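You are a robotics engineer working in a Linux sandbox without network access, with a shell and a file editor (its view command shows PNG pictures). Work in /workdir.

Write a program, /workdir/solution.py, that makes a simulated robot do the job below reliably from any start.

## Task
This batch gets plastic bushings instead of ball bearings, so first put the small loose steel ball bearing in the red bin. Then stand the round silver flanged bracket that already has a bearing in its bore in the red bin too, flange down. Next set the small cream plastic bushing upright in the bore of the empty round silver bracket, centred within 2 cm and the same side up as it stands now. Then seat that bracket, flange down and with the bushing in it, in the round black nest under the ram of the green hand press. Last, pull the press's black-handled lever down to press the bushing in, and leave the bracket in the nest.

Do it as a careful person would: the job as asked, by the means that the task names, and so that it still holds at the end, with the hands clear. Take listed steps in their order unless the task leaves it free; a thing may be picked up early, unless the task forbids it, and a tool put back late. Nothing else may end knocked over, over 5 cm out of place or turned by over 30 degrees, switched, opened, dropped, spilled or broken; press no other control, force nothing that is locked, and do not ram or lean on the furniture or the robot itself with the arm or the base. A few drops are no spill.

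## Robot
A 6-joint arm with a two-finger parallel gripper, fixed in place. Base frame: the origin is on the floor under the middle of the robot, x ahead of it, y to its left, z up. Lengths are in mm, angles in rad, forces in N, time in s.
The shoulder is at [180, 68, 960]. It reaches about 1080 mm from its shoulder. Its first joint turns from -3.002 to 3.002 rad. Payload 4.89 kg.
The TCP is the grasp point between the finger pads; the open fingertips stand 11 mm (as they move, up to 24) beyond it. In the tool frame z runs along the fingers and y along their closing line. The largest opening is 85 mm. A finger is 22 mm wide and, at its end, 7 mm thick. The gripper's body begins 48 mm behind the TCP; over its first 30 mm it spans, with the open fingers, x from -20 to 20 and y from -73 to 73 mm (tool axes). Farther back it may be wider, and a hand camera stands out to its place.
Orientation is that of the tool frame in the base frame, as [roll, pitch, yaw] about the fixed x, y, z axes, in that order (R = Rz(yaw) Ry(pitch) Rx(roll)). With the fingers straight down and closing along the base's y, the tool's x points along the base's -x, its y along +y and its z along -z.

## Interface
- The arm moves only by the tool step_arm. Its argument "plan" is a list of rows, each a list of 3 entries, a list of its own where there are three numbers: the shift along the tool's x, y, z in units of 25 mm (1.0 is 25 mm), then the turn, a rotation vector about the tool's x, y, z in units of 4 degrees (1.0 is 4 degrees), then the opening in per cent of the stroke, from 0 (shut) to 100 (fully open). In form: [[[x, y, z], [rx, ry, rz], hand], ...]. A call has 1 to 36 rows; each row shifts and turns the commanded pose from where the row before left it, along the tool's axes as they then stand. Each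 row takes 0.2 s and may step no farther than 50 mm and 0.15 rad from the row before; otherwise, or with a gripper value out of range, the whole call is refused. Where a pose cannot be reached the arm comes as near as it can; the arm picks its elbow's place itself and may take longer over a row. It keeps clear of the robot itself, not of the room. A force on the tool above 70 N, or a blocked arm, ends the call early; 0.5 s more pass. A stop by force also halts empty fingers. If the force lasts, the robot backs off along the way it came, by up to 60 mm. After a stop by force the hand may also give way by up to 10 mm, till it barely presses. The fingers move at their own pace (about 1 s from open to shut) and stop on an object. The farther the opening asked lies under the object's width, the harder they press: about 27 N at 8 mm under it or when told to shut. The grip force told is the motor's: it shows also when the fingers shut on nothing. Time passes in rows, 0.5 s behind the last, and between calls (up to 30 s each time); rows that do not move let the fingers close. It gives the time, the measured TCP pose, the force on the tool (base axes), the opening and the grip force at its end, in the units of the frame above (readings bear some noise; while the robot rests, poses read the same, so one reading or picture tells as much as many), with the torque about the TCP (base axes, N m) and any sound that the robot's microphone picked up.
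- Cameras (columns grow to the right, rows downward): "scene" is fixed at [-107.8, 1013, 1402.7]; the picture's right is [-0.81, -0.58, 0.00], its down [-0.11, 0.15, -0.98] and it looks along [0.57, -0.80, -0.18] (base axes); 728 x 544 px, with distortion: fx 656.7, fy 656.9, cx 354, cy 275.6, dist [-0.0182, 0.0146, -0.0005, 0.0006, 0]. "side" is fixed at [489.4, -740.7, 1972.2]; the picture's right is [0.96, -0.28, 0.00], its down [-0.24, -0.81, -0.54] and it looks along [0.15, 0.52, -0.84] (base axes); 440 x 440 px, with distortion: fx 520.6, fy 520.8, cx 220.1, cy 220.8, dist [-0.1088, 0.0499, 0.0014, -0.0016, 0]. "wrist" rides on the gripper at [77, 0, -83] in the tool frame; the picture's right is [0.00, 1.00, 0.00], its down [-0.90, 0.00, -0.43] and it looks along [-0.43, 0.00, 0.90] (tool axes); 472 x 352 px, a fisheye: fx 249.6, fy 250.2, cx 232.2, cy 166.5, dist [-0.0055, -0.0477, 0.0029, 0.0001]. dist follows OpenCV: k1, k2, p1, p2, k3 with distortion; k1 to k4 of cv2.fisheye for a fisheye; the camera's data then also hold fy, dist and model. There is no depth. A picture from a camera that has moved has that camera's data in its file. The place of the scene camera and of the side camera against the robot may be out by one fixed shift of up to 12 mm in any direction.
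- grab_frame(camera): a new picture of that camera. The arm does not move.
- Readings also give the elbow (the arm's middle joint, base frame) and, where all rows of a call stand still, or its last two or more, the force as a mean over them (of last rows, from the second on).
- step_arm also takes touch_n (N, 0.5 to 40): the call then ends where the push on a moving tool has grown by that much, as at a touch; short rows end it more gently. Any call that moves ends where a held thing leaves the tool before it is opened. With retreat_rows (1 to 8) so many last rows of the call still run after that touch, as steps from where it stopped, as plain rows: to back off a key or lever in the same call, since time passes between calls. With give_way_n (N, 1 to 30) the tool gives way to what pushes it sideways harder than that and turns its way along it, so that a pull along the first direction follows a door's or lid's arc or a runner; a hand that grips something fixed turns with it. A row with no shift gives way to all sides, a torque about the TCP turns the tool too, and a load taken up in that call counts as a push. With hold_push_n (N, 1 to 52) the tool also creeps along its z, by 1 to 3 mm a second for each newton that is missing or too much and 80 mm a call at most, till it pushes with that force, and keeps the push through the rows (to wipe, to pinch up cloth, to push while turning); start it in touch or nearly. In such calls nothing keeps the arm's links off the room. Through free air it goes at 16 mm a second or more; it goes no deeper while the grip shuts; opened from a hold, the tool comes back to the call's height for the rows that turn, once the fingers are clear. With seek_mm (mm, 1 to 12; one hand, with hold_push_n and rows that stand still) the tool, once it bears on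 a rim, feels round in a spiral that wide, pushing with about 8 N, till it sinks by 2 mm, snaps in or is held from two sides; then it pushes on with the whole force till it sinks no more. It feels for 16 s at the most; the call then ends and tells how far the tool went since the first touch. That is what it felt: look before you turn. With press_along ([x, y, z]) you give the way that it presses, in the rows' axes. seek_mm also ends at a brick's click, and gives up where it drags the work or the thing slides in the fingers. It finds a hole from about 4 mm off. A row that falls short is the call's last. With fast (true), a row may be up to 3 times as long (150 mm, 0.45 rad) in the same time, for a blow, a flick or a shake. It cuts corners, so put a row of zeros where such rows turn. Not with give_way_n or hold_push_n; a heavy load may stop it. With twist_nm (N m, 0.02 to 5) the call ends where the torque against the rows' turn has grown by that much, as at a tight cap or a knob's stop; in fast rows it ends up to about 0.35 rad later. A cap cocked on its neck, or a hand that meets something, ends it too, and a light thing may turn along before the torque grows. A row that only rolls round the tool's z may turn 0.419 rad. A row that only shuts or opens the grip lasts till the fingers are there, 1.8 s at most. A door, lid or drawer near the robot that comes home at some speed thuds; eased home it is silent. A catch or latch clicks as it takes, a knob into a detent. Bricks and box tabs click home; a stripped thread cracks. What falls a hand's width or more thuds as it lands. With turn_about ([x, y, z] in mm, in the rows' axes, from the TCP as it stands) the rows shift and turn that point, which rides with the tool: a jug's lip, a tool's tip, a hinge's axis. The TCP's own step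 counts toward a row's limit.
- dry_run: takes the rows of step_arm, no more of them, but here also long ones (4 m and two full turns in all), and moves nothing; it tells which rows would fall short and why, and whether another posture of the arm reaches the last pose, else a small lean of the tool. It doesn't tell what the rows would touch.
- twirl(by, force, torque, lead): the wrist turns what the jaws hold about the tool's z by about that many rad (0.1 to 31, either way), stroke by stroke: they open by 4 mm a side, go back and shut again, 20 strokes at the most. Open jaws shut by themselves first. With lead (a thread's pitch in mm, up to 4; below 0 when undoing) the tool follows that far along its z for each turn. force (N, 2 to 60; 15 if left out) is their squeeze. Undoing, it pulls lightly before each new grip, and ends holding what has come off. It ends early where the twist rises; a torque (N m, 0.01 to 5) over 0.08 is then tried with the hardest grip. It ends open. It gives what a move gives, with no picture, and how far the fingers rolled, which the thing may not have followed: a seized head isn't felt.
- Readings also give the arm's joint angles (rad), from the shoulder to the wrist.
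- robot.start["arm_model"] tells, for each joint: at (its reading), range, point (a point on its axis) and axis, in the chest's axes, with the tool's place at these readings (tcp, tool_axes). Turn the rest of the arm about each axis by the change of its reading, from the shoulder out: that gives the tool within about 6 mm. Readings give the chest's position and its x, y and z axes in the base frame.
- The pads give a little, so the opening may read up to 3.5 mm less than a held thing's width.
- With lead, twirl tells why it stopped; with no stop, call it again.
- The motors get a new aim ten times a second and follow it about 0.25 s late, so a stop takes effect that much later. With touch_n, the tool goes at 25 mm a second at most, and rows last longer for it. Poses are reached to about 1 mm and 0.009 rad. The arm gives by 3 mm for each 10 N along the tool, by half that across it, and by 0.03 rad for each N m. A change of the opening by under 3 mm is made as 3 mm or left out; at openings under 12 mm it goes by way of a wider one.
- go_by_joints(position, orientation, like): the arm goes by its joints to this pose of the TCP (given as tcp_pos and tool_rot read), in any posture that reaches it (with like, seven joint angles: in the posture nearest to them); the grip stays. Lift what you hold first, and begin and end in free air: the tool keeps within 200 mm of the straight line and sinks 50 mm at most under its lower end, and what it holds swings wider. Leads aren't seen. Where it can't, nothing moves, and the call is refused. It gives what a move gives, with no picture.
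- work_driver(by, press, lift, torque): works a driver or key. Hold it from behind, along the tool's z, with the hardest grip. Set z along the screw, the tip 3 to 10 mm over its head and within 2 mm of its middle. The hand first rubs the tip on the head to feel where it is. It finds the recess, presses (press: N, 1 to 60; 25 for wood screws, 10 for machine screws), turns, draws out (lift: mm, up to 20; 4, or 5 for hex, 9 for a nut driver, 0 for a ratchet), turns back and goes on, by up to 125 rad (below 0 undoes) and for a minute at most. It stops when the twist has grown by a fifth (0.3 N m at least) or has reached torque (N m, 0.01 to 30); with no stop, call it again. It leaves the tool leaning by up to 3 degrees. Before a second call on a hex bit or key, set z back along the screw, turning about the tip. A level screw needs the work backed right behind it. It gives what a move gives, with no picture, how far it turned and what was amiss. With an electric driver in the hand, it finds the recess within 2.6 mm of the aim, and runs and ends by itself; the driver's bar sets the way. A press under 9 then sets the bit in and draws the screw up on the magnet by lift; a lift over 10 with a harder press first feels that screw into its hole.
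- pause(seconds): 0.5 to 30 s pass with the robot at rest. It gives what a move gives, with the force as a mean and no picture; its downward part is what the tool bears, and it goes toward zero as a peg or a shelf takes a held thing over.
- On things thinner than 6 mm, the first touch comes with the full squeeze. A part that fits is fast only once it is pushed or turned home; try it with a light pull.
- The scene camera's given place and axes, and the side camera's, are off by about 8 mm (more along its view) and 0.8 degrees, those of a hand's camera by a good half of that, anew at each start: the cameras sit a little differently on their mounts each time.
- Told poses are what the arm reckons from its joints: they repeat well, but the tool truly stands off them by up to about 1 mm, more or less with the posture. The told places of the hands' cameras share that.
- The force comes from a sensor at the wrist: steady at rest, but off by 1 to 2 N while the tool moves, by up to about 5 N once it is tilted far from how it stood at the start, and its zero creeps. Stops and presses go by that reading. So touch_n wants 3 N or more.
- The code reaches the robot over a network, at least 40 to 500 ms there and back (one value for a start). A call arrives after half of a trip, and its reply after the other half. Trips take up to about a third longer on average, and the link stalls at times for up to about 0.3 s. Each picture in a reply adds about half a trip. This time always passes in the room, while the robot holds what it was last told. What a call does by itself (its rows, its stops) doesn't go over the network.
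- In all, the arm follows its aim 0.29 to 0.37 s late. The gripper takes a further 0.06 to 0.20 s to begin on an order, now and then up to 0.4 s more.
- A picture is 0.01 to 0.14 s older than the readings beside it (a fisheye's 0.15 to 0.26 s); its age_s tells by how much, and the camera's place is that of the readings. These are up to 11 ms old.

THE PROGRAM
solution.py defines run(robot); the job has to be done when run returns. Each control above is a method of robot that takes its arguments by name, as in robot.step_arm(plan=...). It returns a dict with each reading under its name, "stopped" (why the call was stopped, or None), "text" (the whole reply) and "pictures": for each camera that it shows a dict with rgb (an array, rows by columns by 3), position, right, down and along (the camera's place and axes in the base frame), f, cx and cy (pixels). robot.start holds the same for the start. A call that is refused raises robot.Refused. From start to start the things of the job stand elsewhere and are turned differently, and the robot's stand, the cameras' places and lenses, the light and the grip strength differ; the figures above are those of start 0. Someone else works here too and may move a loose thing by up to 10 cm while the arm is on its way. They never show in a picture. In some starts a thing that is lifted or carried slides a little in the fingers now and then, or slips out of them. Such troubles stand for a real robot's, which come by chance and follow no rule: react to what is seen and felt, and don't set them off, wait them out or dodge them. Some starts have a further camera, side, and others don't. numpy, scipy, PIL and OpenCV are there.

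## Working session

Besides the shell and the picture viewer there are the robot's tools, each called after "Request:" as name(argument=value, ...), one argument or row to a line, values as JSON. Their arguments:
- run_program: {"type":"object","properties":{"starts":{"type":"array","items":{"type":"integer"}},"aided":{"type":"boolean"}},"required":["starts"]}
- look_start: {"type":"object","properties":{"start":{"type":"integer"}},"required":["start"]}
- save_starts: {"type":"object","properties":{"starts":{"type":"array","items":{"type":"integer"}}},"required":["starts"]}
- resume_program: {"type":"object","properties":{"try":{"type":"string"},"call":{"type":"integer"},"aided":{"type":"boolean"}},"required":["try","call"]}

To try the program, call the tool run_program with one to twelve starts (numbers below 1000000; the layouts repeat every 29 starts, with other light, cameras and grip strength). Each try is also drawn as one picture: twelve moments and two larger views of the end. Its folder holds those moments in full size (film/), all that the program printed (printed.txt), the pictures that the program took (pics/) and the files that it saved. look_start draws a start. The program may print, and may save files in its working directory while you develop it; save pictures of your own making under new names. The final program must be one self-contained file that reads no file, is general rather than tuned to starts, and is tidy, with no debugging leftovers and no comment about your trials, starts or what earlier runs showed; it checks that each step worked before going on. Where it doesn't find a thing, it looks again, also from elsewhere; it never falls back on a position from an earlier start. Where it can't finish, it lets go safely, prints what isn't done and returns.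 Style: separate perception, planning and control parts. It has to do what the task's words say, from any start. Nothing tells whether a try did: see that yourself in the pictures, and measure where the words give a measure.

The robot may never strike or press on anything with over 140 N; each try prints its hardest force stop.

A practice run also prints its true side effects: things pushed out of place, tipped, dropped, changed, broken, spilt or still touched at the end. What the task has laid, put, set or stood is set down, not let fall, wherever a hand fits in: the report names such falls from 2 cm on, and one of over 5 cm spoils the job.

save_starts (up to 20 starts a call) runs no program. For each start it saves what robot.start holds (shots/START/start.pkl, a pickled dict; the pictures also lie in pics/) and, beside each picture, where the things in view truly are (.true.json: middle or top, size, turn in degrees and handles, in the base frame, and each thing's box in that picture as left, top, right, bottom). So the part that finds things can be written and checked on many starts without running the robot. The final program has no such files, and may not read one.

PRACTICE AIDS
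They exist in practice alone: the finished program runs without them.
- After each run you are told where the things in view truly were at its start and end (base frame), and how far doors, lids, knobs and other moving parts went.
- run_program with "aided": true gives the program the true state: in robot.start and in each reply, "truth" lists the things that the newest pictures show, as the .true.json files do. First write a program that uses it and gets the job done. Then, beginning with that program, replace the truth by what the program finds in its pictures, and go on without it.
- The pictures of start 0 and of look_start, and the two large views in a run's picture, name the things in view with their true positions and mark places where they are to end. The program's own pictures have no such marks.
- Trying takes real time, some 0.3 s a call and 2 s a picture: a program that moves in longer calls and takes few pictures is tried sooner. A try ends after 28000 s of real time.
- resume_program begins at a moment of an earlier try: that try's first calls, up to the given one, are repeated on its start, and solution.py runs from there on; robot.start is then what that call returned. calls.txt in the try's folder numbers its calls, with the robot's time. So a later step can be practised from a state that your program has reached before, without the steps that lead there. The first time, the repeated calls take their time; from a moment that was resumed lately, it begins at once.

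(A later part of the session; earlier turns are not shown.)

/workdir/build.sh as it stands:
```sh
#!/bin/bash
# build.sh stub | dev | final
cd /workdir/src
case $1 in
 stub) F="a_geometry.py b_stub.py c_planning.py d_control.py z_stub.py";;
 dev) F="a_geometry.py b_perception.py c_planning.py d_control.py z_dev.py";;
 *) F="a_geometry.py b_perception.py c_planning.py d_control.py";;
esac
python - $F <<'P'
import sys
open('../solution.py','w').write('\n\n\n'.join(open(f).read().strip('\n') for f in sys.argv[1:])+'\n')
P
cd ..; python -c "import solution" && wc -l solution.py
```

Request:
run_program(
  starts=[100,101,102,103,104,105,106,107,108,109,110,111],
)

```text
start 100: the program ran to its end; ended at 380 s after 162 calls; force stops 0; side effects: none; picture: runs/014_start100/film.png
truly, at the start (base frame, mm): ball bearing middle [788.0, -248.0, 754.0], turned -56.0 degrees; red reject bin middle [883.0, -52.0, 787.0], turned 91.0 degrees; loaded bearing bracket middle [729.0, -92.0, 758.0], turned 88.0 degrees; red reject bin top [883.0, -52.0, 753.0], turned 91.0 degrees; drive coupling middle [875.0, 133.0, 758.0], turned 75.0 degrees; bearing bracket middle [740.0, 83.0, 758.0], turned 67.0 degrees; line press nest top [740.0, -380.0, 800.0], turned -90.0 degrees; line press lever middle [799.0, -434.0, 1265.0], turned to -0.0 degrees (shut 0.0, open 100.0)
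truly, at the end (base frame, mm): ball bearing middle [904.0, -76.0, 758.0], turned -50.0 degrees; red reject bin middle [883.0, -52.0, 787.0], turned 91.0 degrees; loaded bearing bracket middle [867.0, -33.0, 762.0], turned 98.0 degrees; red reject bin top [883.0, -52.0, 753.0], turned 91.0 degrees; drive coupling middle [742.0, -380.0, 812.0], turned 28.0 degrees; bearing bracket middle [741.0, -380.0, 808.0], turned 27.0 degrees; line press nest top [740.0, -380.0, 800.0], turned -90.0 degrees; line press lever middle [799.0, -434.0, 1265.0], turned to -0.0 degrees (shut 0.0, open 100.0); line press ram middle [740.0, -380.0, 1025.0], slid to 0.0 (shut 0.0, open 40.0)
truly, parts that move: line press lever turns from 0 (shut) to 100 (open) degrees: -0 at the start, -0 to 91.6 on the way, -0 at the end; line press ram slides from 0 (shut) to 40 (open) mm: 0 at the start, 0 to 36.6 on the way, 0 at the end; ball bearing slides from 0 (shut) to 6 (open) mm: 0 at the start, 0 to 0 on the way, 0 at the end; voltage source dial turns from 0 (shut) to 240 (open) degrees: 0 at the start, 0 to 0 on the way, 0 at the end
The job is done.

start 101: the program ran to its end; ended at 316 s after 142 calls; force stops 0; side effects: none; picture: runs/014_start101/film.png
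truly, at the start (base frame, mm): ball bearing middle [708.0, -134.0, 754.0], turned -12.0 degrees; red reject bin middle [911.0, 120.0, 787.0], turned 96.0 degrees; loaded bearing bracket middle [831.0, -234.0, 758.0], turned -160.0 degrees; red reject bin top [911.0, 120.0, 753.0], turned 96.0 degrees; drive coupling middle [945.0, -52.0, 758.0], turned -106.0 degrees; bearing bracket middle [767.0, -124.0, 758.0], turned -82.0 degrees; line press nest top [740.0, -380.0, 800.0], turned -90.0 degrees; line press lever middle [799.0, -434.0, 1265.0], turned to -0.0 degrees (shut 0.0, open 100.0)
truly, at the end (base frame, mm): ball bearing middle [891.0, 95.0, 758.0], turned 7.0 degrees; red reject bin middle [911.0, 120.0, 787.0], turned 96.0 degrees; loaded bearing bracket middle [922.0, 141.0, 762.0], turned -114.0 degrees; red reject bin top [911.0, 120.0, 753.0], turned 96.0 degrees; drive coupling middle [741.0, -381.0, 812.0], turned -124.0 degrees; bearing bracket middle [741.0, -380.0, 808.0], turned -127.0 degrees; line press nest top [740.0, -380.0, 800.0], turned -90.0 degrees; line press lever middle [799.0, -434.0, 1265.0], turned to -0.0 degrees (shut 0.0, open 100.0); line press ram middle [740.0, -380.0, 1025.0], slid to 0.0 (shut 0.0, open 40.0)
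truly, parts that move: line press lever turns from 0 (shut) to 100 (open) degrees: -0 at the start, -0 to 92 on the way, -0 at the end; line press ram slides from 0 (shut) to 40 (open) mm: 0 at the start, 0 to 36.8 on the way, 0 at the end; ball bearing slides from 0 (shut) to 6 (open) mm: 0 at the start, 0 to 0 on the way, 0 at the end; power meter power switch turns from 0 (shut) to 50 (open) degrees: -0 at the start, -0 to -0 on the way, -0 at the end; voltage source dial turns from 0 (shut) to 240 (open) degrees: 0 at the start, 0 to 0 on the way, 0 at the end
The job is done.

start 102: the program ran to its end; ended at 359 s after 144 calls; force stops 0; side effects: none; picture: runs/014_start102/film.png
truly, at the start (base frame, mm): ball bearing middle [187.0, 876.0, 754.0], turned 178.0 degrees; red reject bin middle [51.0, 731.0, 787.0], turned -95.0 degrees; loaded bearing bracket middle [169.0, 518.0, 758.0], turned 102.0 degrees; red reject bin top [51.0, 731.0, 753.0], turned -95.0 degrees; drive coupling middle [196.0, 603.0, 758.0], turned -47.0 degrees; bearing bracket middle [256.0, 631.0, 758.0], turned -53.0 degrees; line press nest top [382.0, 792.0, 800.0], turned 45.0 degrees; line press lever middle [378.0, 872.0, 1265.0], turned to -0.0 degrees (shut 0.0, open 100.0)
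truly, at the end (base frame, mm): ball bearing middle [74.0, 754.0, 758.0], turned -179.0 degrees; red reject bin middle [51.0, 731.0, 787.0], turned -95.0 degrees; loaded bearing bracket middle [33.0, 713.0, 762.0], turned 75.0 degrees; red reject bin top [51.0, 731.0, 753.0], turned -95.0 degrees; drive coupling middle [380.0, 793.0, 812.0], turned -41.0 degrees; bearing bracket middle [380.0, 793.0, 808.0], turned -37.0 degrees; line press nest top [382.0, 792.0, 800.0], turned 45.0 degrees; line press lever middle [378.0, 872.0, 1265.0], turned to -0.0 degrees (shut 0.0, open 100.0); line press ram middle [382.0, 792.0, 1025.0], slid to 0.0 (shut 0.0, open 40.0); voltage source power switch middle [204.0, 892.0, 1326.0], turned to -0.0 degrees (shut 0.0, open 50.0)
truly, parts that move: line press lever turns from 0 (shut) to 100 (open) degrees: -0 at the start, -0 to 91.2 on the way, -0 at the end; line press ram slides from 0 (shut) to 40 (open) mm: 0 at the start, 0 to 36.5 on the way, 0 at the end; voltage source power switch turns from 0 (shut) to 50 (open) degrees: -0 at the start, -0 to -0 on the way, -0 at the end; ball bearing slides from 0 (shut) to 6 (open) mm: 0 at the start, 0 to 0 on the way, 0 at the end; voltage source dial turns from 0 (shut) to 240 (open) degrees: 0 at the start, 0 to 0 on the way, 0 at the end
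The job is done.

start 103: the program ran to its end; ended at 494 s after 203 calls; force stops 0; side effects: none; picture: runs/014_start103/film.png
truly, at the start (base frame, mm): ball bearing middle [723.0, -123.0, 754.0], turned 124.0 degrees; red reject bin middle [917.0, -240.0, 787.0], turned -88.0 degrees; loaded bearing bracket middle [743.0, -537.0, 758.0], turned 25.0 degrees; red reject bin top [917.0, -240.0, 753.0], turned -88.0 degrees; drive coupling middle [717.0, 25.0, 758.0], turned -20.0 degrees; bearing bracket middle [792.0, -102.0, 758.0], turned 94.0 degrees; line press nest top [790.0, -430.0, 800.0], turned -90.0 degrees; line press lever middle [849.0, -484.0, 1265.0], turned to -0.0 degrees (shut 0.0, open 100.0)
truly, at the end (base frame, mm): ball bearing middle [895.0, -217.0, 758.0], turned 179.0 degrees; red reject bin middle [917.0, -240.0, 787.0], turned -88.0 degrees; loaded bearing bracket middle [947.0, -221.0, 762.0], turned -34.0 degrees; red reject bin top [917.0, -240.0, 753.0], turned -88.0 degrees; drive coupling middle [790.0, -431.0, 812.0], turned -64.0 degrees; bearing bracket middle [790.0, -430.0, 808.0], turned 72.0 degrees; line press nest top [790.0, -430.0, 800.0], turned -90.0 degrees; line press lever middle [849.0, -484.0, 1265.0], turned to -0.0 degrees (shut 0.0, open 100.0); line press ram middle [790.0, -430.0, 1025.0], slid to 0.0 (shut 0.0, open 40.0); voltage source power switch middle [986.0, -375.0, 1326.0], turned to -0.0 degrees (shut 0.0, open 50.0)
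truly, parts that move: line press lever turns from 0 (shut) to 100 (open) degrees: -0 at the start, -0 to 91.9 on the way, -0 at the end; line press ram slides from 0 (shut) to 40 (open) mm: 0 at the start, 0 to 36.8 on the way, 0 at the end; ball bearing slides from 0 (shut) to 6 (open) mm: 0 at the start, 0 to 0 on the way, 0 at the end; voltage source power switch turns from 0 (shut) to 50 (open) degrees: -0 at the start, -0 to -0 on the way, -0 at the end; voltage source dial turns from 0 (shut) to 240 (open) degrees: 0 at the start, 0 to 0 on the way, 0 at the end
Trying to put the ball bearing in the bin: the ball bearing is not where it was.
Trying to stand the loaded bracket in the bin: the fingers have lost their hold.
The job is done.

start 104: the program ran to its end; ended at 381 s after 154 calls; force stops 0; side effects: none; picture: runs/014_start104/film.png
truly, at the start (base frame, mm): ball bearing middle [730.0, -282.0, 754.0], turned 31.0 degrees; red reject bin middle [944.0, -80.0, 787.0], turned -85.0 degrees; loaded bearing bracket middle [849.0, -266.0, 758.0], turned -47.0 degrees; red reject bin top [944.0, -80.0, 753.0], turned -85.0 degrees; drive coupling middle [842.0, 239.0, 758.0], turned -57.0 degrees; bearing bracket middle [702.0, -80.0, 758.0], turned 115.0 degrees; line press nest top [740.0, -380.0, 800.0], turned -90.0 degrees; line press lever middle [799.0, -434.0, 1265.0], turned to -0.0 degrees (shut 0.0, open 100.0)
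truly, at the end (base frame, mm): ball bearing middle [967.0, -103.0, 758.0], turned 37.0 degrees; red reject bin middle [944.0, -80.0, 787.0], turned -85.0 degrees; loaded bearing bracket middle [942.0, -60.0, 762.0], turned 20.0 degrees; red reject bin top [944.0, -80.0, 753.0], turned -85.0 degrees; drive coupling middle [740.0, -380.0, 812.0], turned -101.0 degrees; bearing bracket middle [740.0, -380.0, 808.0], turned 97.0 degrees; line press nest top [740.0, -380.0, 800.0], turned -90.0 degrees; line press lever middle [799.0, -434.0, 1265.0], turned to -0.0 degrees (shut 0.0, open 100.0); line press ram middle [740.0, -380.0, 1025.0], slid to 0.0 (shut 0.0, open 40.0); voltage source power switch middle [936.0, -325.0, 1326.0], turned to -0.0 degrees (shut 0.0, open 50.0)
truly, parts that move: line press lever turns from 0 (shut) to 100 (open) degrees: -0 at the start, -0 to 91.7 on the way, -0 at the end; line press ram slides from 0 (shut) to 40 (open) mm: 0 at the start, 0 to 36.7 on the way, 0 at the end; voltage source power switch turns from 0 (shut) to 50 (open) degrees: -0 at the start, -0 to -0 on the way, -0 at the end; ball bearing slides from 0 (shut) to 6 (open) mm: 0 at the start, 0 to 0 on the way, 0 at the end; power meter power switch turns from 0 (shut) to 50 (open) degrees: -0 at the start, -0 to -0 on the way, -0 at the end; voltage source dial turns from 0 (shut) to 240 (open) degrees: 0 at the start, 0 to 0 on the way, 0 at the end
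Trying to put the ball bearing in the bin: the ball bearing is not where it was.
The job is done.

start 105: the program ran to its end; ended at 338 s after 143 calls; force stops 0; side effects: none; picture: runs/014_start105/film.png
truly, at the start (base frame, mm): ball bearing middle [816.0, 24.0, 754.0], turned -178.0 degrees; red reject bin middle [950.0, -210.0, 787.0], turned 135.0 degrees; loaded bearing bracket middle [745.0, -247.0, 758.0], turned 103.0 degrees; red reject bin top [950.0, -210.0, 753.0], turned 135.0 degrees; drive coupling middle [808.0, 149.0, 758.0], turned 72.0 degrees; bearing bracket middle [772.0, -75.0, 758.0], turned 110.0 degrees; line press nest top [790.0, -380.0, 800.0], turned -90.0 degrees; line press lever middle [849.0, -434.0, 1265.0], turned to -0.0 degrees (shut 0.0, open 100.0)
truly, at the end (base frame, mm): ball bearing middle [917.0, -205.0, 758.0], turned 171.0 degrees; red reject bin middle [950.0, -210.0, 787.0], turned 135.0 degrees; loaded bearing bracket middle [953.0, -236.0, 762.0], turned 111.0 degrees; red reject bin top [950.0, -210.0, 753.0], turned 135.0 degrees; drive coupling middle [790.0, -380.0, 812.0], turned 28.0 degrees; bearing bracket middle [790.0, -380.0, 808.0], turned 83.0 degrees; line press nest top [790.0, -380.0, 800.0], turned -90.0 degrees; line press lever middle [849.0, -434.0, 1265.0], turned to -0.0 degrees (shut 0.0, open 100.0); line press ram middle [790.0, -380.0, 1025.0], slid to 0.0 (shut 0.0, open 40.0)
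truly, parts that move: line press lever turns from 0 (shut) to 100 (open) degrees: -0 at the start, -0 to 91.8 on the way, -0 at the end; line press ram slides from 0 (shut) to 40 (open) mm: 0 at the start, 0 to 36.7 on the way, 0 at the end; ball bearing slides from 0 (shut) to 6 (open) mm: 0 at the start, 0 to 0 on the way, 0 at the end; voltage source power switch turns from 0 (shut) to 50 (open) degrees: -0 at the start, -0 to -0 on the way, -0 at the end; power meter power switch turns from 0 (shut) to 50 (open) degrees: -0 at the start, -0 to -0 on the way, -0 at the end; voltage source dial turns from 0 (shut) to 240 (open) degrees: 0 at the start, 0 to 0 on the way, 0 at the end
The job is done.

start 106: the program ran to its end; ended at 508 s after 241 calls; force stops 0; side effects: none; picture: runs/014_start106/film.png
truly, at the start (base frame, mm): ball bearing middle [718.0, -32.0, 754.0], turned -148.0 degrees; red reject bin middle [997.0, -166.0, 787.0], turned -75.0 degrees; loaded bearing bracket middle [781.0, -257.0, 758.0], turned -5.0 degrees; red reject bin top [997.0, -166.0, 753.0], turned -75.0 degrees; drive coupling middle [977.0, 121.0, 758.0], turned 59.0 degrees; bearing bracket middle [836.0, -84.0, 758.0], turned 143.0 degrees; line press nest top [790.0, -380.0, 800.0], turned -90.0 degrees; line press lever middle [849.0, -434.0, 1265.0], turned to -0.0 degrees (shut 0.0, open 100.0)
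truly, at the end (base frame, mm): ball bearing middle [970.0, -146.0, 758.0], turned -167.0 degrees; red reject bin middle [997.0, -166.0, 787.0], turned -75.0 degrees; loaded bearing bracket middle [1001.0, -184.0, 762.0], turned 7.0 degrees; red reject bin top [997.0, -166.0, 753.0], turned -75.0 degrees; drive coupling middle [761.0, -171.0, 758.0], turned -14.0 degrees; bearing bracket middle [750.0, -322.0, 801.0], turned 120.0 degrees; line press nest top [790.0, -380.0, 800.0], turned -90.0 degrees; line press lever middle [849.0, -434.0, 1265.0], turned to -0.0 degrees (shut 0.0, open 100.0); line press ram middle [790.0, -380.0, 1025.0], slid to 0.0 (shut 0.0, open 40.0); voltage source power switch middle [986.0, -325.0, 1326.0], turned to -0.0 degrees (shut 0.0, open 50.0)
truly, parts that move: line press lever turns from 0 (shut) to 100 (open) degrees: -0 at the start, -0 to -0 on the way, -0 at the end; line press ram slides from 0 (shut) to 40 (open) mm: 0 at the start, 0 to 0 on the way, 0 at the end; ball bearing slides from 0 (shut) to 6 (open) mm: 0 at the start, 0 to 0 on the way, 0 at the end; voltage source power switch turns from 0 (shut) to 50 (open) degrees: -0 at the start, -0 to -0 on the way, -0 at the end; power meter power switch turns from 0 (shut) to 50 (open) degrees: -0 at the start, -0 to -0 on the way, -0 at the end
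Trying to put the ball bearing in the bin: the ball bearing is not where it was.
Trying to stand the loaded bracket in the bin: the fingers have lost their hold.
Trying to stand the loaded bracket in the bin: the fingers have lost their hold.
Trying to seat the bracket in the nest: the hand met something.
Trying to seat the bracket in the nest: the bushing has left the bracket.
Trying to set the bushing in the empty bracket: the empty bracket is not where it was.
Trying to set the bushing in the empty bracket: the empty bracket is not where it was.
Trying to set the bushing in the empty bracket: the empty bracket is not where it was.
Trying to set the bushing in the empty bracket: the empty bracket is not where it was.
Trying to set the bushing in the empty bracket: the empty bracket is not where it was.
Trying to set the bushing in the empty bracket: the empty bracket is not where it was.
Trying to set the bushing in the empty bracket: the empty bracket is not where it was.
Trying to set the bushing in the empty bracket: the hand met something.
Not done: set the bushing in the empty bracket; seat the bracket in the nest; press the bushing in.

start 107: the program ran to its end; ended at 310 s after 144 calls; force stops 0; side effects: none; picture: runs/014_start107/film.png
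truly, at the start (base frame, mm): ball bearing middle [900.0, -157.0, 754.0], turned -174.0 degrees; red reject bin middle [924.0, 8.0, 787.0], turned -152.0 degrees; loaded bearing bracket middle [682.0, -17.0, 758.0], turned -132.0 degrees; red reject bin top [924.0, 8.0, 753.0], turned -152.0 degrees; drive coupling middle [738.0, 56.0, 758.0], turned 169.0 degrees; bearing bracket middle [760.0, 8.0, 758.0], turned -1.0 degrees; line press nest top [740.0, -380.0, 800.0], turned -90.0 degrees; line press lever middle [799.0, -434.0, 1265.0], turned to -0.0 degrees (shut 0.0, open 100.0)
truly, at the end (base frame, mm): ball bearing middle [914.0, -21.0, 758.0], turned -165.0 degrees; red reject bin middle [924.0, 8.0, 787.0], turned -152.0 degrees; loaded bearing bracket middle [935.0, 29.0, 762.0], turned -140.0 degrees; red reject bin top [924.0, 8.0, 753.0], turned -152.0 degrees; drive coupling middle [738.0, -380.0, 812.0], turned -177.0 degrees; bearing bracket middle [740.0, -380.0, 808.0], turned -34.0 degrees; line press nest top [740.0, -380.0, 800.0], turned -90.0 degrees; line press lever middle [799.0, -434.0, 1265.0], turned to -0.0 degrees (shut 0.0, open 100.0); line press ram middle [740.0, -380.0, 1025.0], slid to 0.0 (shut 0.0, open 40.0); voltage source power switch middle [936.0, -325.0, 1326.0], turned to -0.0 degrees (shut 0.0, open 50.0)
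truly, parts that move: line press lever turns from 0 (shut) to 100 (open) degrees: -0 at the start, -0 to 91.6 on the way, -0 at the end; line press ram slides from 0 (shut) to 40 (open) mm: 0 at the start, 0 to 36.6 on the way, 0 at the end; ball bearing slides from 0 (shut) to 6 (open) mm: 0 at the start, 0 to 0 on the way, 0 at the end; voltage source power switch turns from 0 (shut) to 50 (open) degrees: -0 at the start, -0 to -0 on the way, -0 at the end; voltage source dial turns from 0 (shut) to 240 (open) degrees: 0 at the start, 0 to 0 on the way, 0 at the end
The job is done.

start 108: the program ran to its end; ended at 329 s after 142 calls; force stops 0; side effects: none; picture: runs/014_start108/film.png
truly, at the start (base frame, mm): ball bearing middle [974.0, -135.0, 754.0], turned 90.0 degrees; red reject bin middle [889.0, -25.0, 787.0], turned 6.0 degrees; loaded bearing bracket middle [712.0, -25.0, 758.0], turned -119.0 degrees; red reject bin top [889.0, -25.0, 753.0], turned 6.0 degrees; drive coupling middle [793.0, 198.0, 758.0], turned -131.0 degrees; bearing bracket middle [719.0, -105.0, 758.0], turned 61.0 degrees; line press nest top [740.0, -380.0, 800.0], turned -90.0 degrees; line press lever middle [799.0, -434.0, 1265.0], turned to -0.0 degrees (shut 0.0, open 100.0)
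truly, at the end (base frame, mm): ball bearing middle [917.0, -43.0, 758.0], turned 97.0 degrees; red reject bin middle [889.0, -25.0, 787.0], turned 7.0 degrees; loaded bearing bracket middle [868.0, -27.0, 762.0], turned -118.0 degrees; red reject bin top [889.0, -25.0, 753.0], turned 7.0 degrees; drive coupling middle [740.0, -380.0, 812.0], turned -172.0 degrees; bearing bracket middle [740.0, -379.0, 808.0], turned 45.0 degrees; line press nest top [740.0, -380.0, 800.0], turned -90.0 degrees; line press lever middle [799.0, -434.0, 1265.0], turned to -0.0 degrees (shut 0.0, open 100.0); line press ram middle [740.0, -380.0, 1025.0], slid to 0.0 (shut 0.0, open 40.0); voltage source power switch middle [936.0, -325.0, 1326.0], turned to -0.0 degrees (shut 0.0, open 50.0)
truly, parts that move: line press lever turns from 0 (shut) to 100 (open) degrees: -0 at the start, -0 to 91.8 on the way, -0 at the end; line press ram slides from 0 (shut) to 40 (open) mm: 0 at the start, 0 to 36.7 on the way, 0 at the end; ball bearing slides from 0 (shut) to 6 (open) mm: 0 at the start, 0 to 0 on the way, 0 at the end; voltage source power switch turns from 0 (shut) to 50 (open) degrees: -0 at the start, -0 to -0 on the way, -0 at the end; power meter power switch turns from 0 (shut) to 50 (open) degrees: -0 at the start, -0 to -0 on the way, -0 at the end; voltage source dial turns from 0 (shut) to 240 (open) degrees: 0 at the start, 0 to 0 on the way, 0 at the end
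The job is done.

start 109: the program ran to its end; ended at 317 s after 144 calls; force stops 0; side effects: none; picture: runs/014_start109/film.png
truly, at the start (base frame, mm): ball bearing middle [980.0, -183.0, 754.0], turned 54.0 degrees; red reject bin middle [940.0, 57.0, 787.0], turned -104.0 degrees; loaded bearing bracket middle [783.0, -1.0, 758.0], turned -171.0 degrees; red reject bin top [940.0, 57.0, 753.0], turned -104.0 degrees; drive coupling middle [692.0, -37.0, 758.0], turned 30.0 degrees; bearing bracket middle [707.0, -96.0, 758.0], turned -68.0 degrees; line press nest top [740.0, -380.0, 800.0], turned -90.0 degrees; line press lever middle [799.0, -434.0, 1265.0], turned to -0.0 degrees (shut 0.0, open 100.0)
truly, at the end (base frame, mm): ball bearing middle [967.0, 75.0, 758.0], turned 74.0 degrees; red reject bin middle [940.0, 57.0, 787.0], turned -104.0 degrees; loaded bearing bracket middle [921.0, 41.0, 762.0], turned -172.0 degrees; red reject bin top [940.0, 57.0, 753.0], turned -104.0 degrees; drive coupling middle [741.0, -378.0, 812.0], turned 16.0 degrees; bearing bracket middle [740.0, -379.0, 808.0], turned -84.0 degrees; line press nest top [740.0, -380.0, 800.0], turned -90.0 degrees; line press lever middle [799.0, -434.0, 1265.0], turned to -0.0 degrees (shut 0.0, open 100.0); line press ram middle [740.0, -380.0, 1025.0], slid to 0.0 (shut 0.0, open 40.0); voltage source power switch middle [936.0, -325.0, 1326.0], turned to -0.0 degrees (shut 0.0, open 50.0)
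truly, parts that move: line press lever turns from 0 (shut) to 100 (open) degrees: -0 at the start, -0 to 92 on the way, -0 at the end; line press ram slides from 0 (shut) to 40 (open) mm: 0 at the start, 0 to 36.8 on the way, 0 at the end; ball bearing slides from 0 (shut) to 6 (open) mm: 0 at the start, 0 to 0 on the way, 0 at the end; voltage source power switch turns from 0 (shut) to 50 (open) degrees: -0 at the start, -0 to -0 on the way, -0 at the end; power meter power switch turns from 0 (shut) to 50 (open) degrees: -0 at the start, -0 to -0 on the way, -0 at the end; voltage source dial turns from 0 (shut) to 240 (open) degrees: 0 at the start, 0 to 0 on the way, 0 at the end
The job is done.

start 110: the program ran to its end; ended at 379 s after 170 calls; force stops 0; side effects: none; picture: runs/014_start110/film.png
truly, at the start (base frame, mm): ball bearing middle [641.0, 338.0, 754.0], turned -179.0 degrees; red reject bin middle [650.0, 619.0, 787.0], turned -35.0 degrees; loaded bearing bracket middle [783.0, 511.0, 758.0], turned -98.0 degrees; red reject bin top [650.0, 619.0, 753.0], turned -35.0 degrees; drive coupling middle [484.0, 626.0, 758.0], turned -54.0 degrees; bearing bracket middle [730.0, 402.0, 758.0], turned 148.0 degrees; line press nest top [792.0, 255.0, 800.0], turned -45.0 degrees; line press lever middle [872.0, 258.0, 1265.0], turned to -0.0 degrees (shut 0.0, open 100.0)
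truly, at the end (base frame, mm): ball bearing middle [659.0, 589.0, 758.0], turned -168.0 degrees; red reject bin middle [650.0, 619.0, 787.0], turned -35.0 degrees; loaded bearing bracket middle [642.0, 642.0, 762.0], turned -42.0 degrees; red reject bin top [650.0, 619.0, 753.0], turned -35.0 degrees; drive coupling middle [794.0, 256.0, 812.0], turned -113.0 degrees; bearing bracket middle [794.0, 257.0, 808.0], turned 117.0 degrees; line press nest top [792.0, 255.0, 800.0], turned -45.0 degrees; line press lever middle [872.0, 258.0, 1265.0], turned to -0.0 degrees (shut 0.0, open 100.0); line press ram middle [792.0, 255.0, 1025.0], slid to 0.0 (shut 0.0, open 40.0); voltage source power switch middle [892.0, 432.0, 1326.0], turned to -0.0 degrees (shut 0.0, open 50.0)
truly, parts that move: line press lever turns from 0 (shut) to 100 (open) degrees: -0 at the start, -0 to 91.5 on the way, -0 at the end; line press ram slides from 0 (shut) to 40 (open) mm: 0 at the start, 0 to 36.6 on the way, 0 at the end; ball bearing slides from 0 (shut) to 6 (open) mm: 0 at the start, 0 to 0 on the way, 0 at the end; voltage source power switch turns from 0 (shut) to 50 (open) degrees: -0 at the start, -0 to -0 on the way, -0 at the end; power meter power switch turns from 0 (shut) to 50 (open) degrees: -0 at the start, -0 to -0 on the way, -0 at the end; voltage source dial turns from 0 (shut) to 240 (open) degrees: 0 at the start, 0 to 0 on the way, 0 at the end
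Trying to stand the loaded bracket in the bin: the fingers have lost their hold.
Trying to seat the bracket in the nest: the fingers have lost their hold.
The job is done.

start 111: the program ran to its end; ended at 357 s after 172 calls; force stops 0; side effects: none; picture: runs/014_start111/film.png
truly, at the start (base frame, mm): ball bearing middle [625.0, 621.0, 754.0], turned 39.0 degrees; red reject bin middle [734.0, 502.0, 787.0], turned 153.0 degrees; loaded bearing bracket middle [557.0, 420.0, 758.0], turned 36.0 degrees; red reject bin top [734.0, 502.0, 753.0], turned 153.0 degrees; drive coupling middle [332.0, 599.0, 758.0], turned 140.0 degrees; bearing bracket middle [472.0, 598.0, 758.0], turned 112.0 degrees; line press nest top [792.0, 255.0, 800.0], turned -45.0 degrees; line press lever middle [872.0, 258.0, 1265.0], turned to -0.0 degrees (shut 0.0, open 100.0)
truly, at the end (base frame, mm): red reject bin middle [734.0, 502.0, 787.0], turned 153.0 degrees; loaded bearing bracket middle [756.0, 506.0, 762.0], turned 50.0 degrees; red reject bin top [734.0, 502.0, 753.0], turned 153.0 degrees; drive coupling middle [794.0, 255.0, 812.0], turned 87.0 degrees; bearing bracket middle [794.0, 255.0, 808.0], turned 72.0 degrees; line press nest top [792.0, 255.0, 800.0], turned -45.0 degrees; line press lever middle [872.0, 258.0, 1265.0], turned to -0.0 degrees (shut 0.0, open 100.0); line press ram middle [792.0, 255.0, 1025.0], slid to 0.0 (shut 0.0, open 40.0)
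truly, parts that move: line press lever turns from 0 (shut) to 100 (open) degrees: -0 at the start, -0 to 91.6 on the way, -0 at the end; line press ram slides from 0 (shut) to 40 (open) mm: 0 at the start, 0 to 36.6 on the way, 0 at the end; ball bearing slides from 0 (shut) to 6 (open) mm: 0 at the start, 0 to 0 on the way, 0 at the end; power meter power switch turns from 0 (shut) to 50 (open) degrees: -0 at the start, -0 to -0 on the way, -0 at the end; voltage source dial turns from 0 (shut) to 240 (open) degrees: 0 at the start, 0 to 0 on the way, 0 at the end
Trying to put the ball bearing in the bin: the ball bearing is not where it was.
The job is done.
```

```bash
cd /workdir && cp solution.py runs/sol_014.py && ls runs/014_start106 runs/014_start106/pics | head -80; sed -n '150,215p' runs/014_start106/calls.txt | cut -c1-200
```

```text
runs/014_start106:
calls.txt
film
film.png
pics
printed.txt
solution.py

runs/014_start106/pics:
000_scene.json
000_scene.png
000_side.json
000_side.png
000_wrist.json
000_wrist.png
003_wrist.json
003_wrist.png
007_wrist.json
007_wrist.png
011_wrist.json
011_wrist.png
015_wrist.json
015_wrist.png
019_wrist.json
019_wrist.png
023_wrist.json
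023_wrist.png
027_wrist.json
027_wrist.png
031_wrist.json
031_wrist.png
035_wrist.json
035_wrist.png
039_wrist.json
039_wrist.png
043_wrist.json
043_wrist.png
047_wrist.json
047_wrist.png
054_wrist.json
054_wrist.png
057_wrist.json
057_wrist.png
061_wrist.json
061_wrist.png
067_wrist.json
067_wrist.png
076_wrist.json
076_wrist.png
085_wrist.json
085_wrist.png
089_wrist.json
089_wrist.png
095_wrist.json
095_wrist.png
106_wrist.json
106_wrist.png
111_wrist.json
111_wrist.png
122_wrist.json
122_wrist.png
126_wrist.json
126_wrist.png
135_wrist.json
135_wrist.png
143_wrist.json
143_wrist.png
146_wrist.json
146_wrist.png
149_wrist.json
149_wrist.png
155_wrist.json
155_wrist.png
163_wrist.json
163_wrist.png
177_wrist.json
177_wrist.png
180_wrist.json
180_wrist.png
185_wrist.json
150 299.4 s step_arm
151 299.5 s grab_frame
152 301.6 s step_arm
153 307.0 s step_arm
154 308.5 s step_arm
155 310.5 s step_arm
156 315.3 s step_arm
157 320.8 s step_arm
158 324.4 s step_arm
159 328.1 s step_arm
160 330.5 s step_arm
161 333.9 s step_arm
162 335.6 s step_arm
163 339.0 s step_arm
164 342.7 s step_arm
165 343.9 s step_arm
166 344.1 s grab_frame
167 347.6 s step_arm
168 348.9 s step_arm
169 349.0 s grab_frame
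170 353.6 s step_arm
171 354.8 s step_arm
172 354.9 s grab_frame
173 360.0 s step_arm
174 361.3 s step_arm
175 361.4 s grab_frame
176 364.9 s step_arm
177 366.1 s step_arm
178 366.3 s grab_frame
179 369.2 s step_arm
180 373.0 s step_arm
181 375.1 s step_arm
182 376.3 s step_arm
183 376.4 s grab_frame
184 378.4 s step_arm
185 383.2 s step_arm
186 384.6 s step_arm
187 386.7 s step_arm
188 390.9 s step_arm
189 392.1 s step_arm
190 392.3 s grab_frame
191 396.7 s step_arm
192 397.9 s step_arm
193 398.1 s grab_frame
194 403.1 s step_arm
195 404.3 s step_arm
196 404.4 s grab_frame
197 408.4 s step_arm
198 409.7 s step_arm
199 409.8 s grab_frame
200 414.6 s step_arm
201 415.8 s step_arm
202 415.9 s grab_frame
203 420.7 s step_arm
204 421.9 s step_arm
205 422.1 s grab_frame
206 427.3 s step_arm
207 428.6 s step_arm
208 428.7 s grab_frame
209 432.8 s step_arm
210 434.0 s step_arm
211 434.1 s grab_frame
212 439.5 s step_arm
213 440.8 s step_arm
214 440.9 s grab_frame
215 446.5 s step_arm
```

View /workdir/runs/014_start106/film.png

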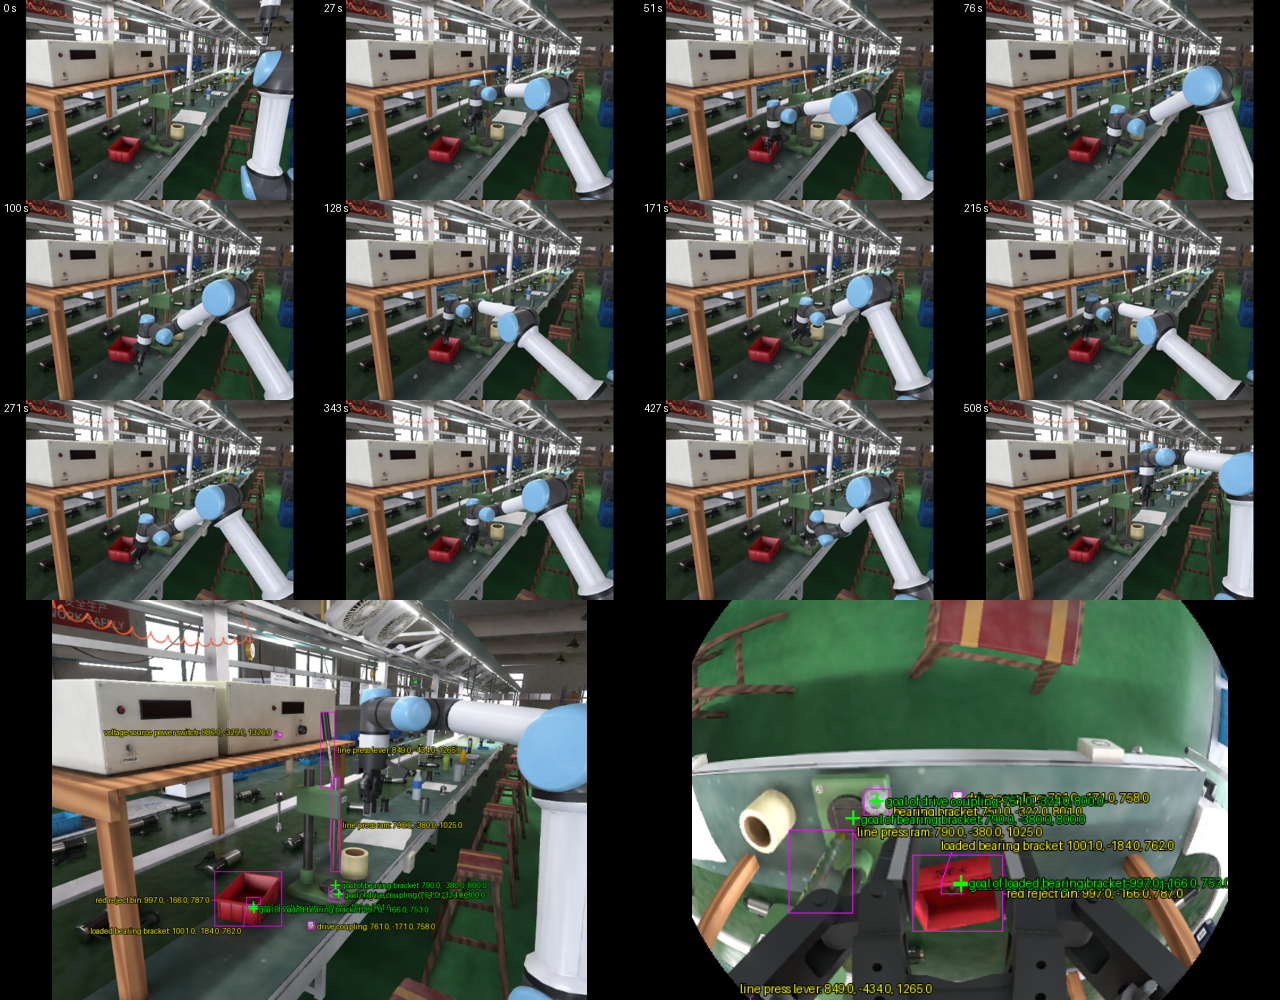

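```bash
cd /workdir && ls runs/014_start106/pics/*wrist.png | xargs -n1 basename | tr '\n' ' '; cat mont.py; python - <<'E'
from PIL import Image
import glob
fs=sorted(glob.glob('runs/014_start106/pics/*wrist.png'))
sel=[f for f in fs if 140<=int(f.split('/')[-1][:3])<=200]
W=Image.new('RGB',(472*3,352*((len(sel)+2)//3)))
for i,f in enumerate(sel): W.paste(Image.open(f),(472*(i%3),352*(i//3)))
W.save('v/a.png'); print(sel)
E
```

```text
000_wrist.png 003_wrist.png 007_wrist.png 011_wrist.png 015_wrist.png 019_wrist.png 023_wrist.png 027_wrist.png 031_wrist.png 035_wrist.png 039_wrist.png 043_wrist.png 047_wrist.png 054_wrist.png 057_wrist.png 061_wrist.png 067_wrist.png 076_wrist.png 085_wrist.png 089_wrist.png 095_wrist.png 106_wrist.png 111_wrist.png 122_wrist.png 126_wrist.png 135_wrist.png 143_wrist.png 146_wrist.png 149_wrist.png 155_wrist.png 163_wrist.png 177_wrist.png 180_wrist.png 185_wrist.png 203_wrist.png 206_wrist.png 209_wrist.png 213_wrist.png 216_wrist.png 221_wrist.png 229_wrist.png 232_wrist.png 236_wrist.png 239_wrist.png 242_wrist.png 245_wrist.png 249_wrist.png 252_wrist.png 255_wrist.png 258_wrist.png 262_wrist.png 265_wrist.png 268_wrist.png 271_wrist.png 275_wrist.png import pickle, numpy as np, cv2
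def load(i): return pickle.load(open(f'shots/{i}/start.pkl','rb'))
for cam,cols,ids in (('wrist',4,[0,1,6,11,15,16,23,24,8,18,19,27]),('scene',2,[15,16,23,24]),('side',4,[0,1,6,11,15,16,23,24,8,18,19,27])):
    ims=[]
    for i in ids:
        p=load(i)['pictures'][cam]; im=p['rgb'][:,:,::-1].copy()
        print(i,cam,im.shape,p['position'],p['along'],p['f'],p['dist'])
        H,W={'wrist':(352,472),'scene':(544,728),'side':(440,440)}[cam]
        im=cv2.resize(im,(W,H))
        cv2.putText(im,str(i),(5,20),0,0.7,(0,255,255),2); ims.append(im)
    cv2.imwrite(f'v/m_{cam}.png',np.vstack([np.hstack(ims[k:k+cols]) for k in range(0,len(ims),cols)]))
['runs/014_start106/pics/143_wrist.png', 'runs/014_start106/pics/146_wrist.png', 'runs/014_start106/pics/149_wrist.png', 'runs/014_start106/pics/155_wrist.png', 'runs/014_start106/pics/163_wrist.png', 'runs/014_start106/pics/177_wrist.png', 'runs/014_start106/pics/180_wrist.png', 'runs/014_start106/pics/185_wrist.png']
```

View /workdir/v/a.png

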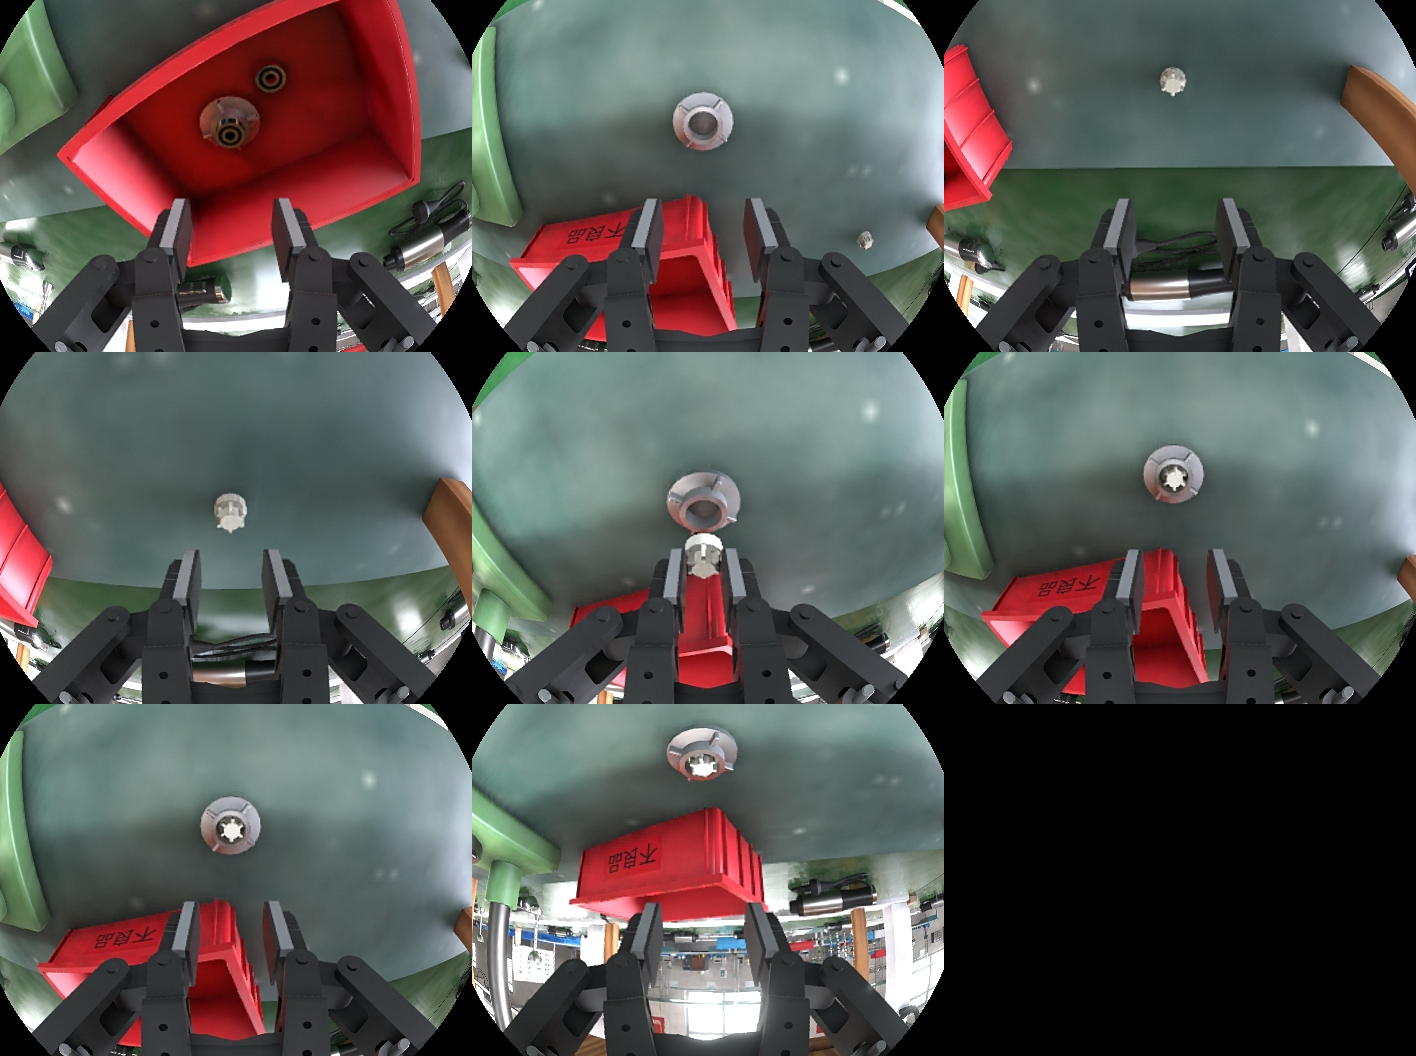

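```bash
cd /workdir && cat > wm.py <<'E'
import sys,glob
from PIL import Image, ImageDraw
fs=sorted(glob.glob(f'runs/{sys.argv[1]}/pics/*wrist.png'))
want=[int(a) for a in sys.argv[2:]]
sel=[f for f in fs if int(f.split('/')[-1].split('_')[0]) in want]
W=Image.new('RGB',(472*3,352*((len(sel)+2)//3)))
for i,f in enumerate(sel):
    im=Image.open(f).convert('RGB').resize((472,352)); ImageDraw.Draw(im).text((4,4),f.split('/')[-1][:3],fill='yellow'); W.paste(im,(472*(i%3),352*(i//3)))
W.save('v/a.png')
E
python wm.py 014_start106 203 206 209 213 216 221 229 232 236
```

```text
(no output)
```

View /workdir/v/a.png

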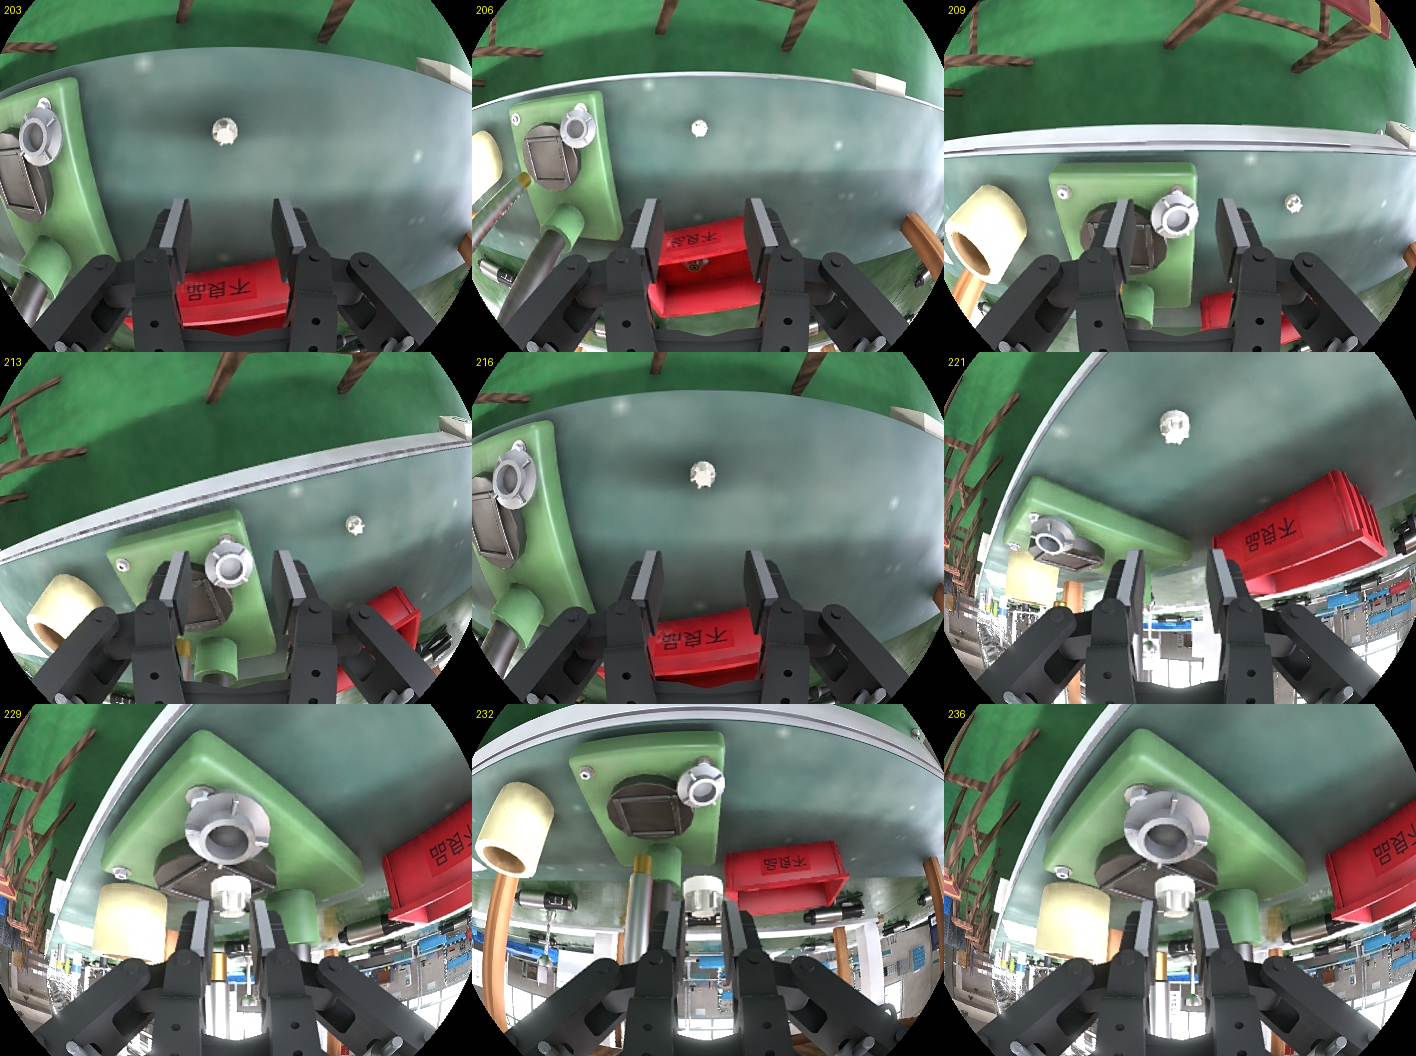

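```bash
cd /workdir && ./build.sh dev && cp solution.py runs/sol_015.py
```

```text
1786 solution.py
```

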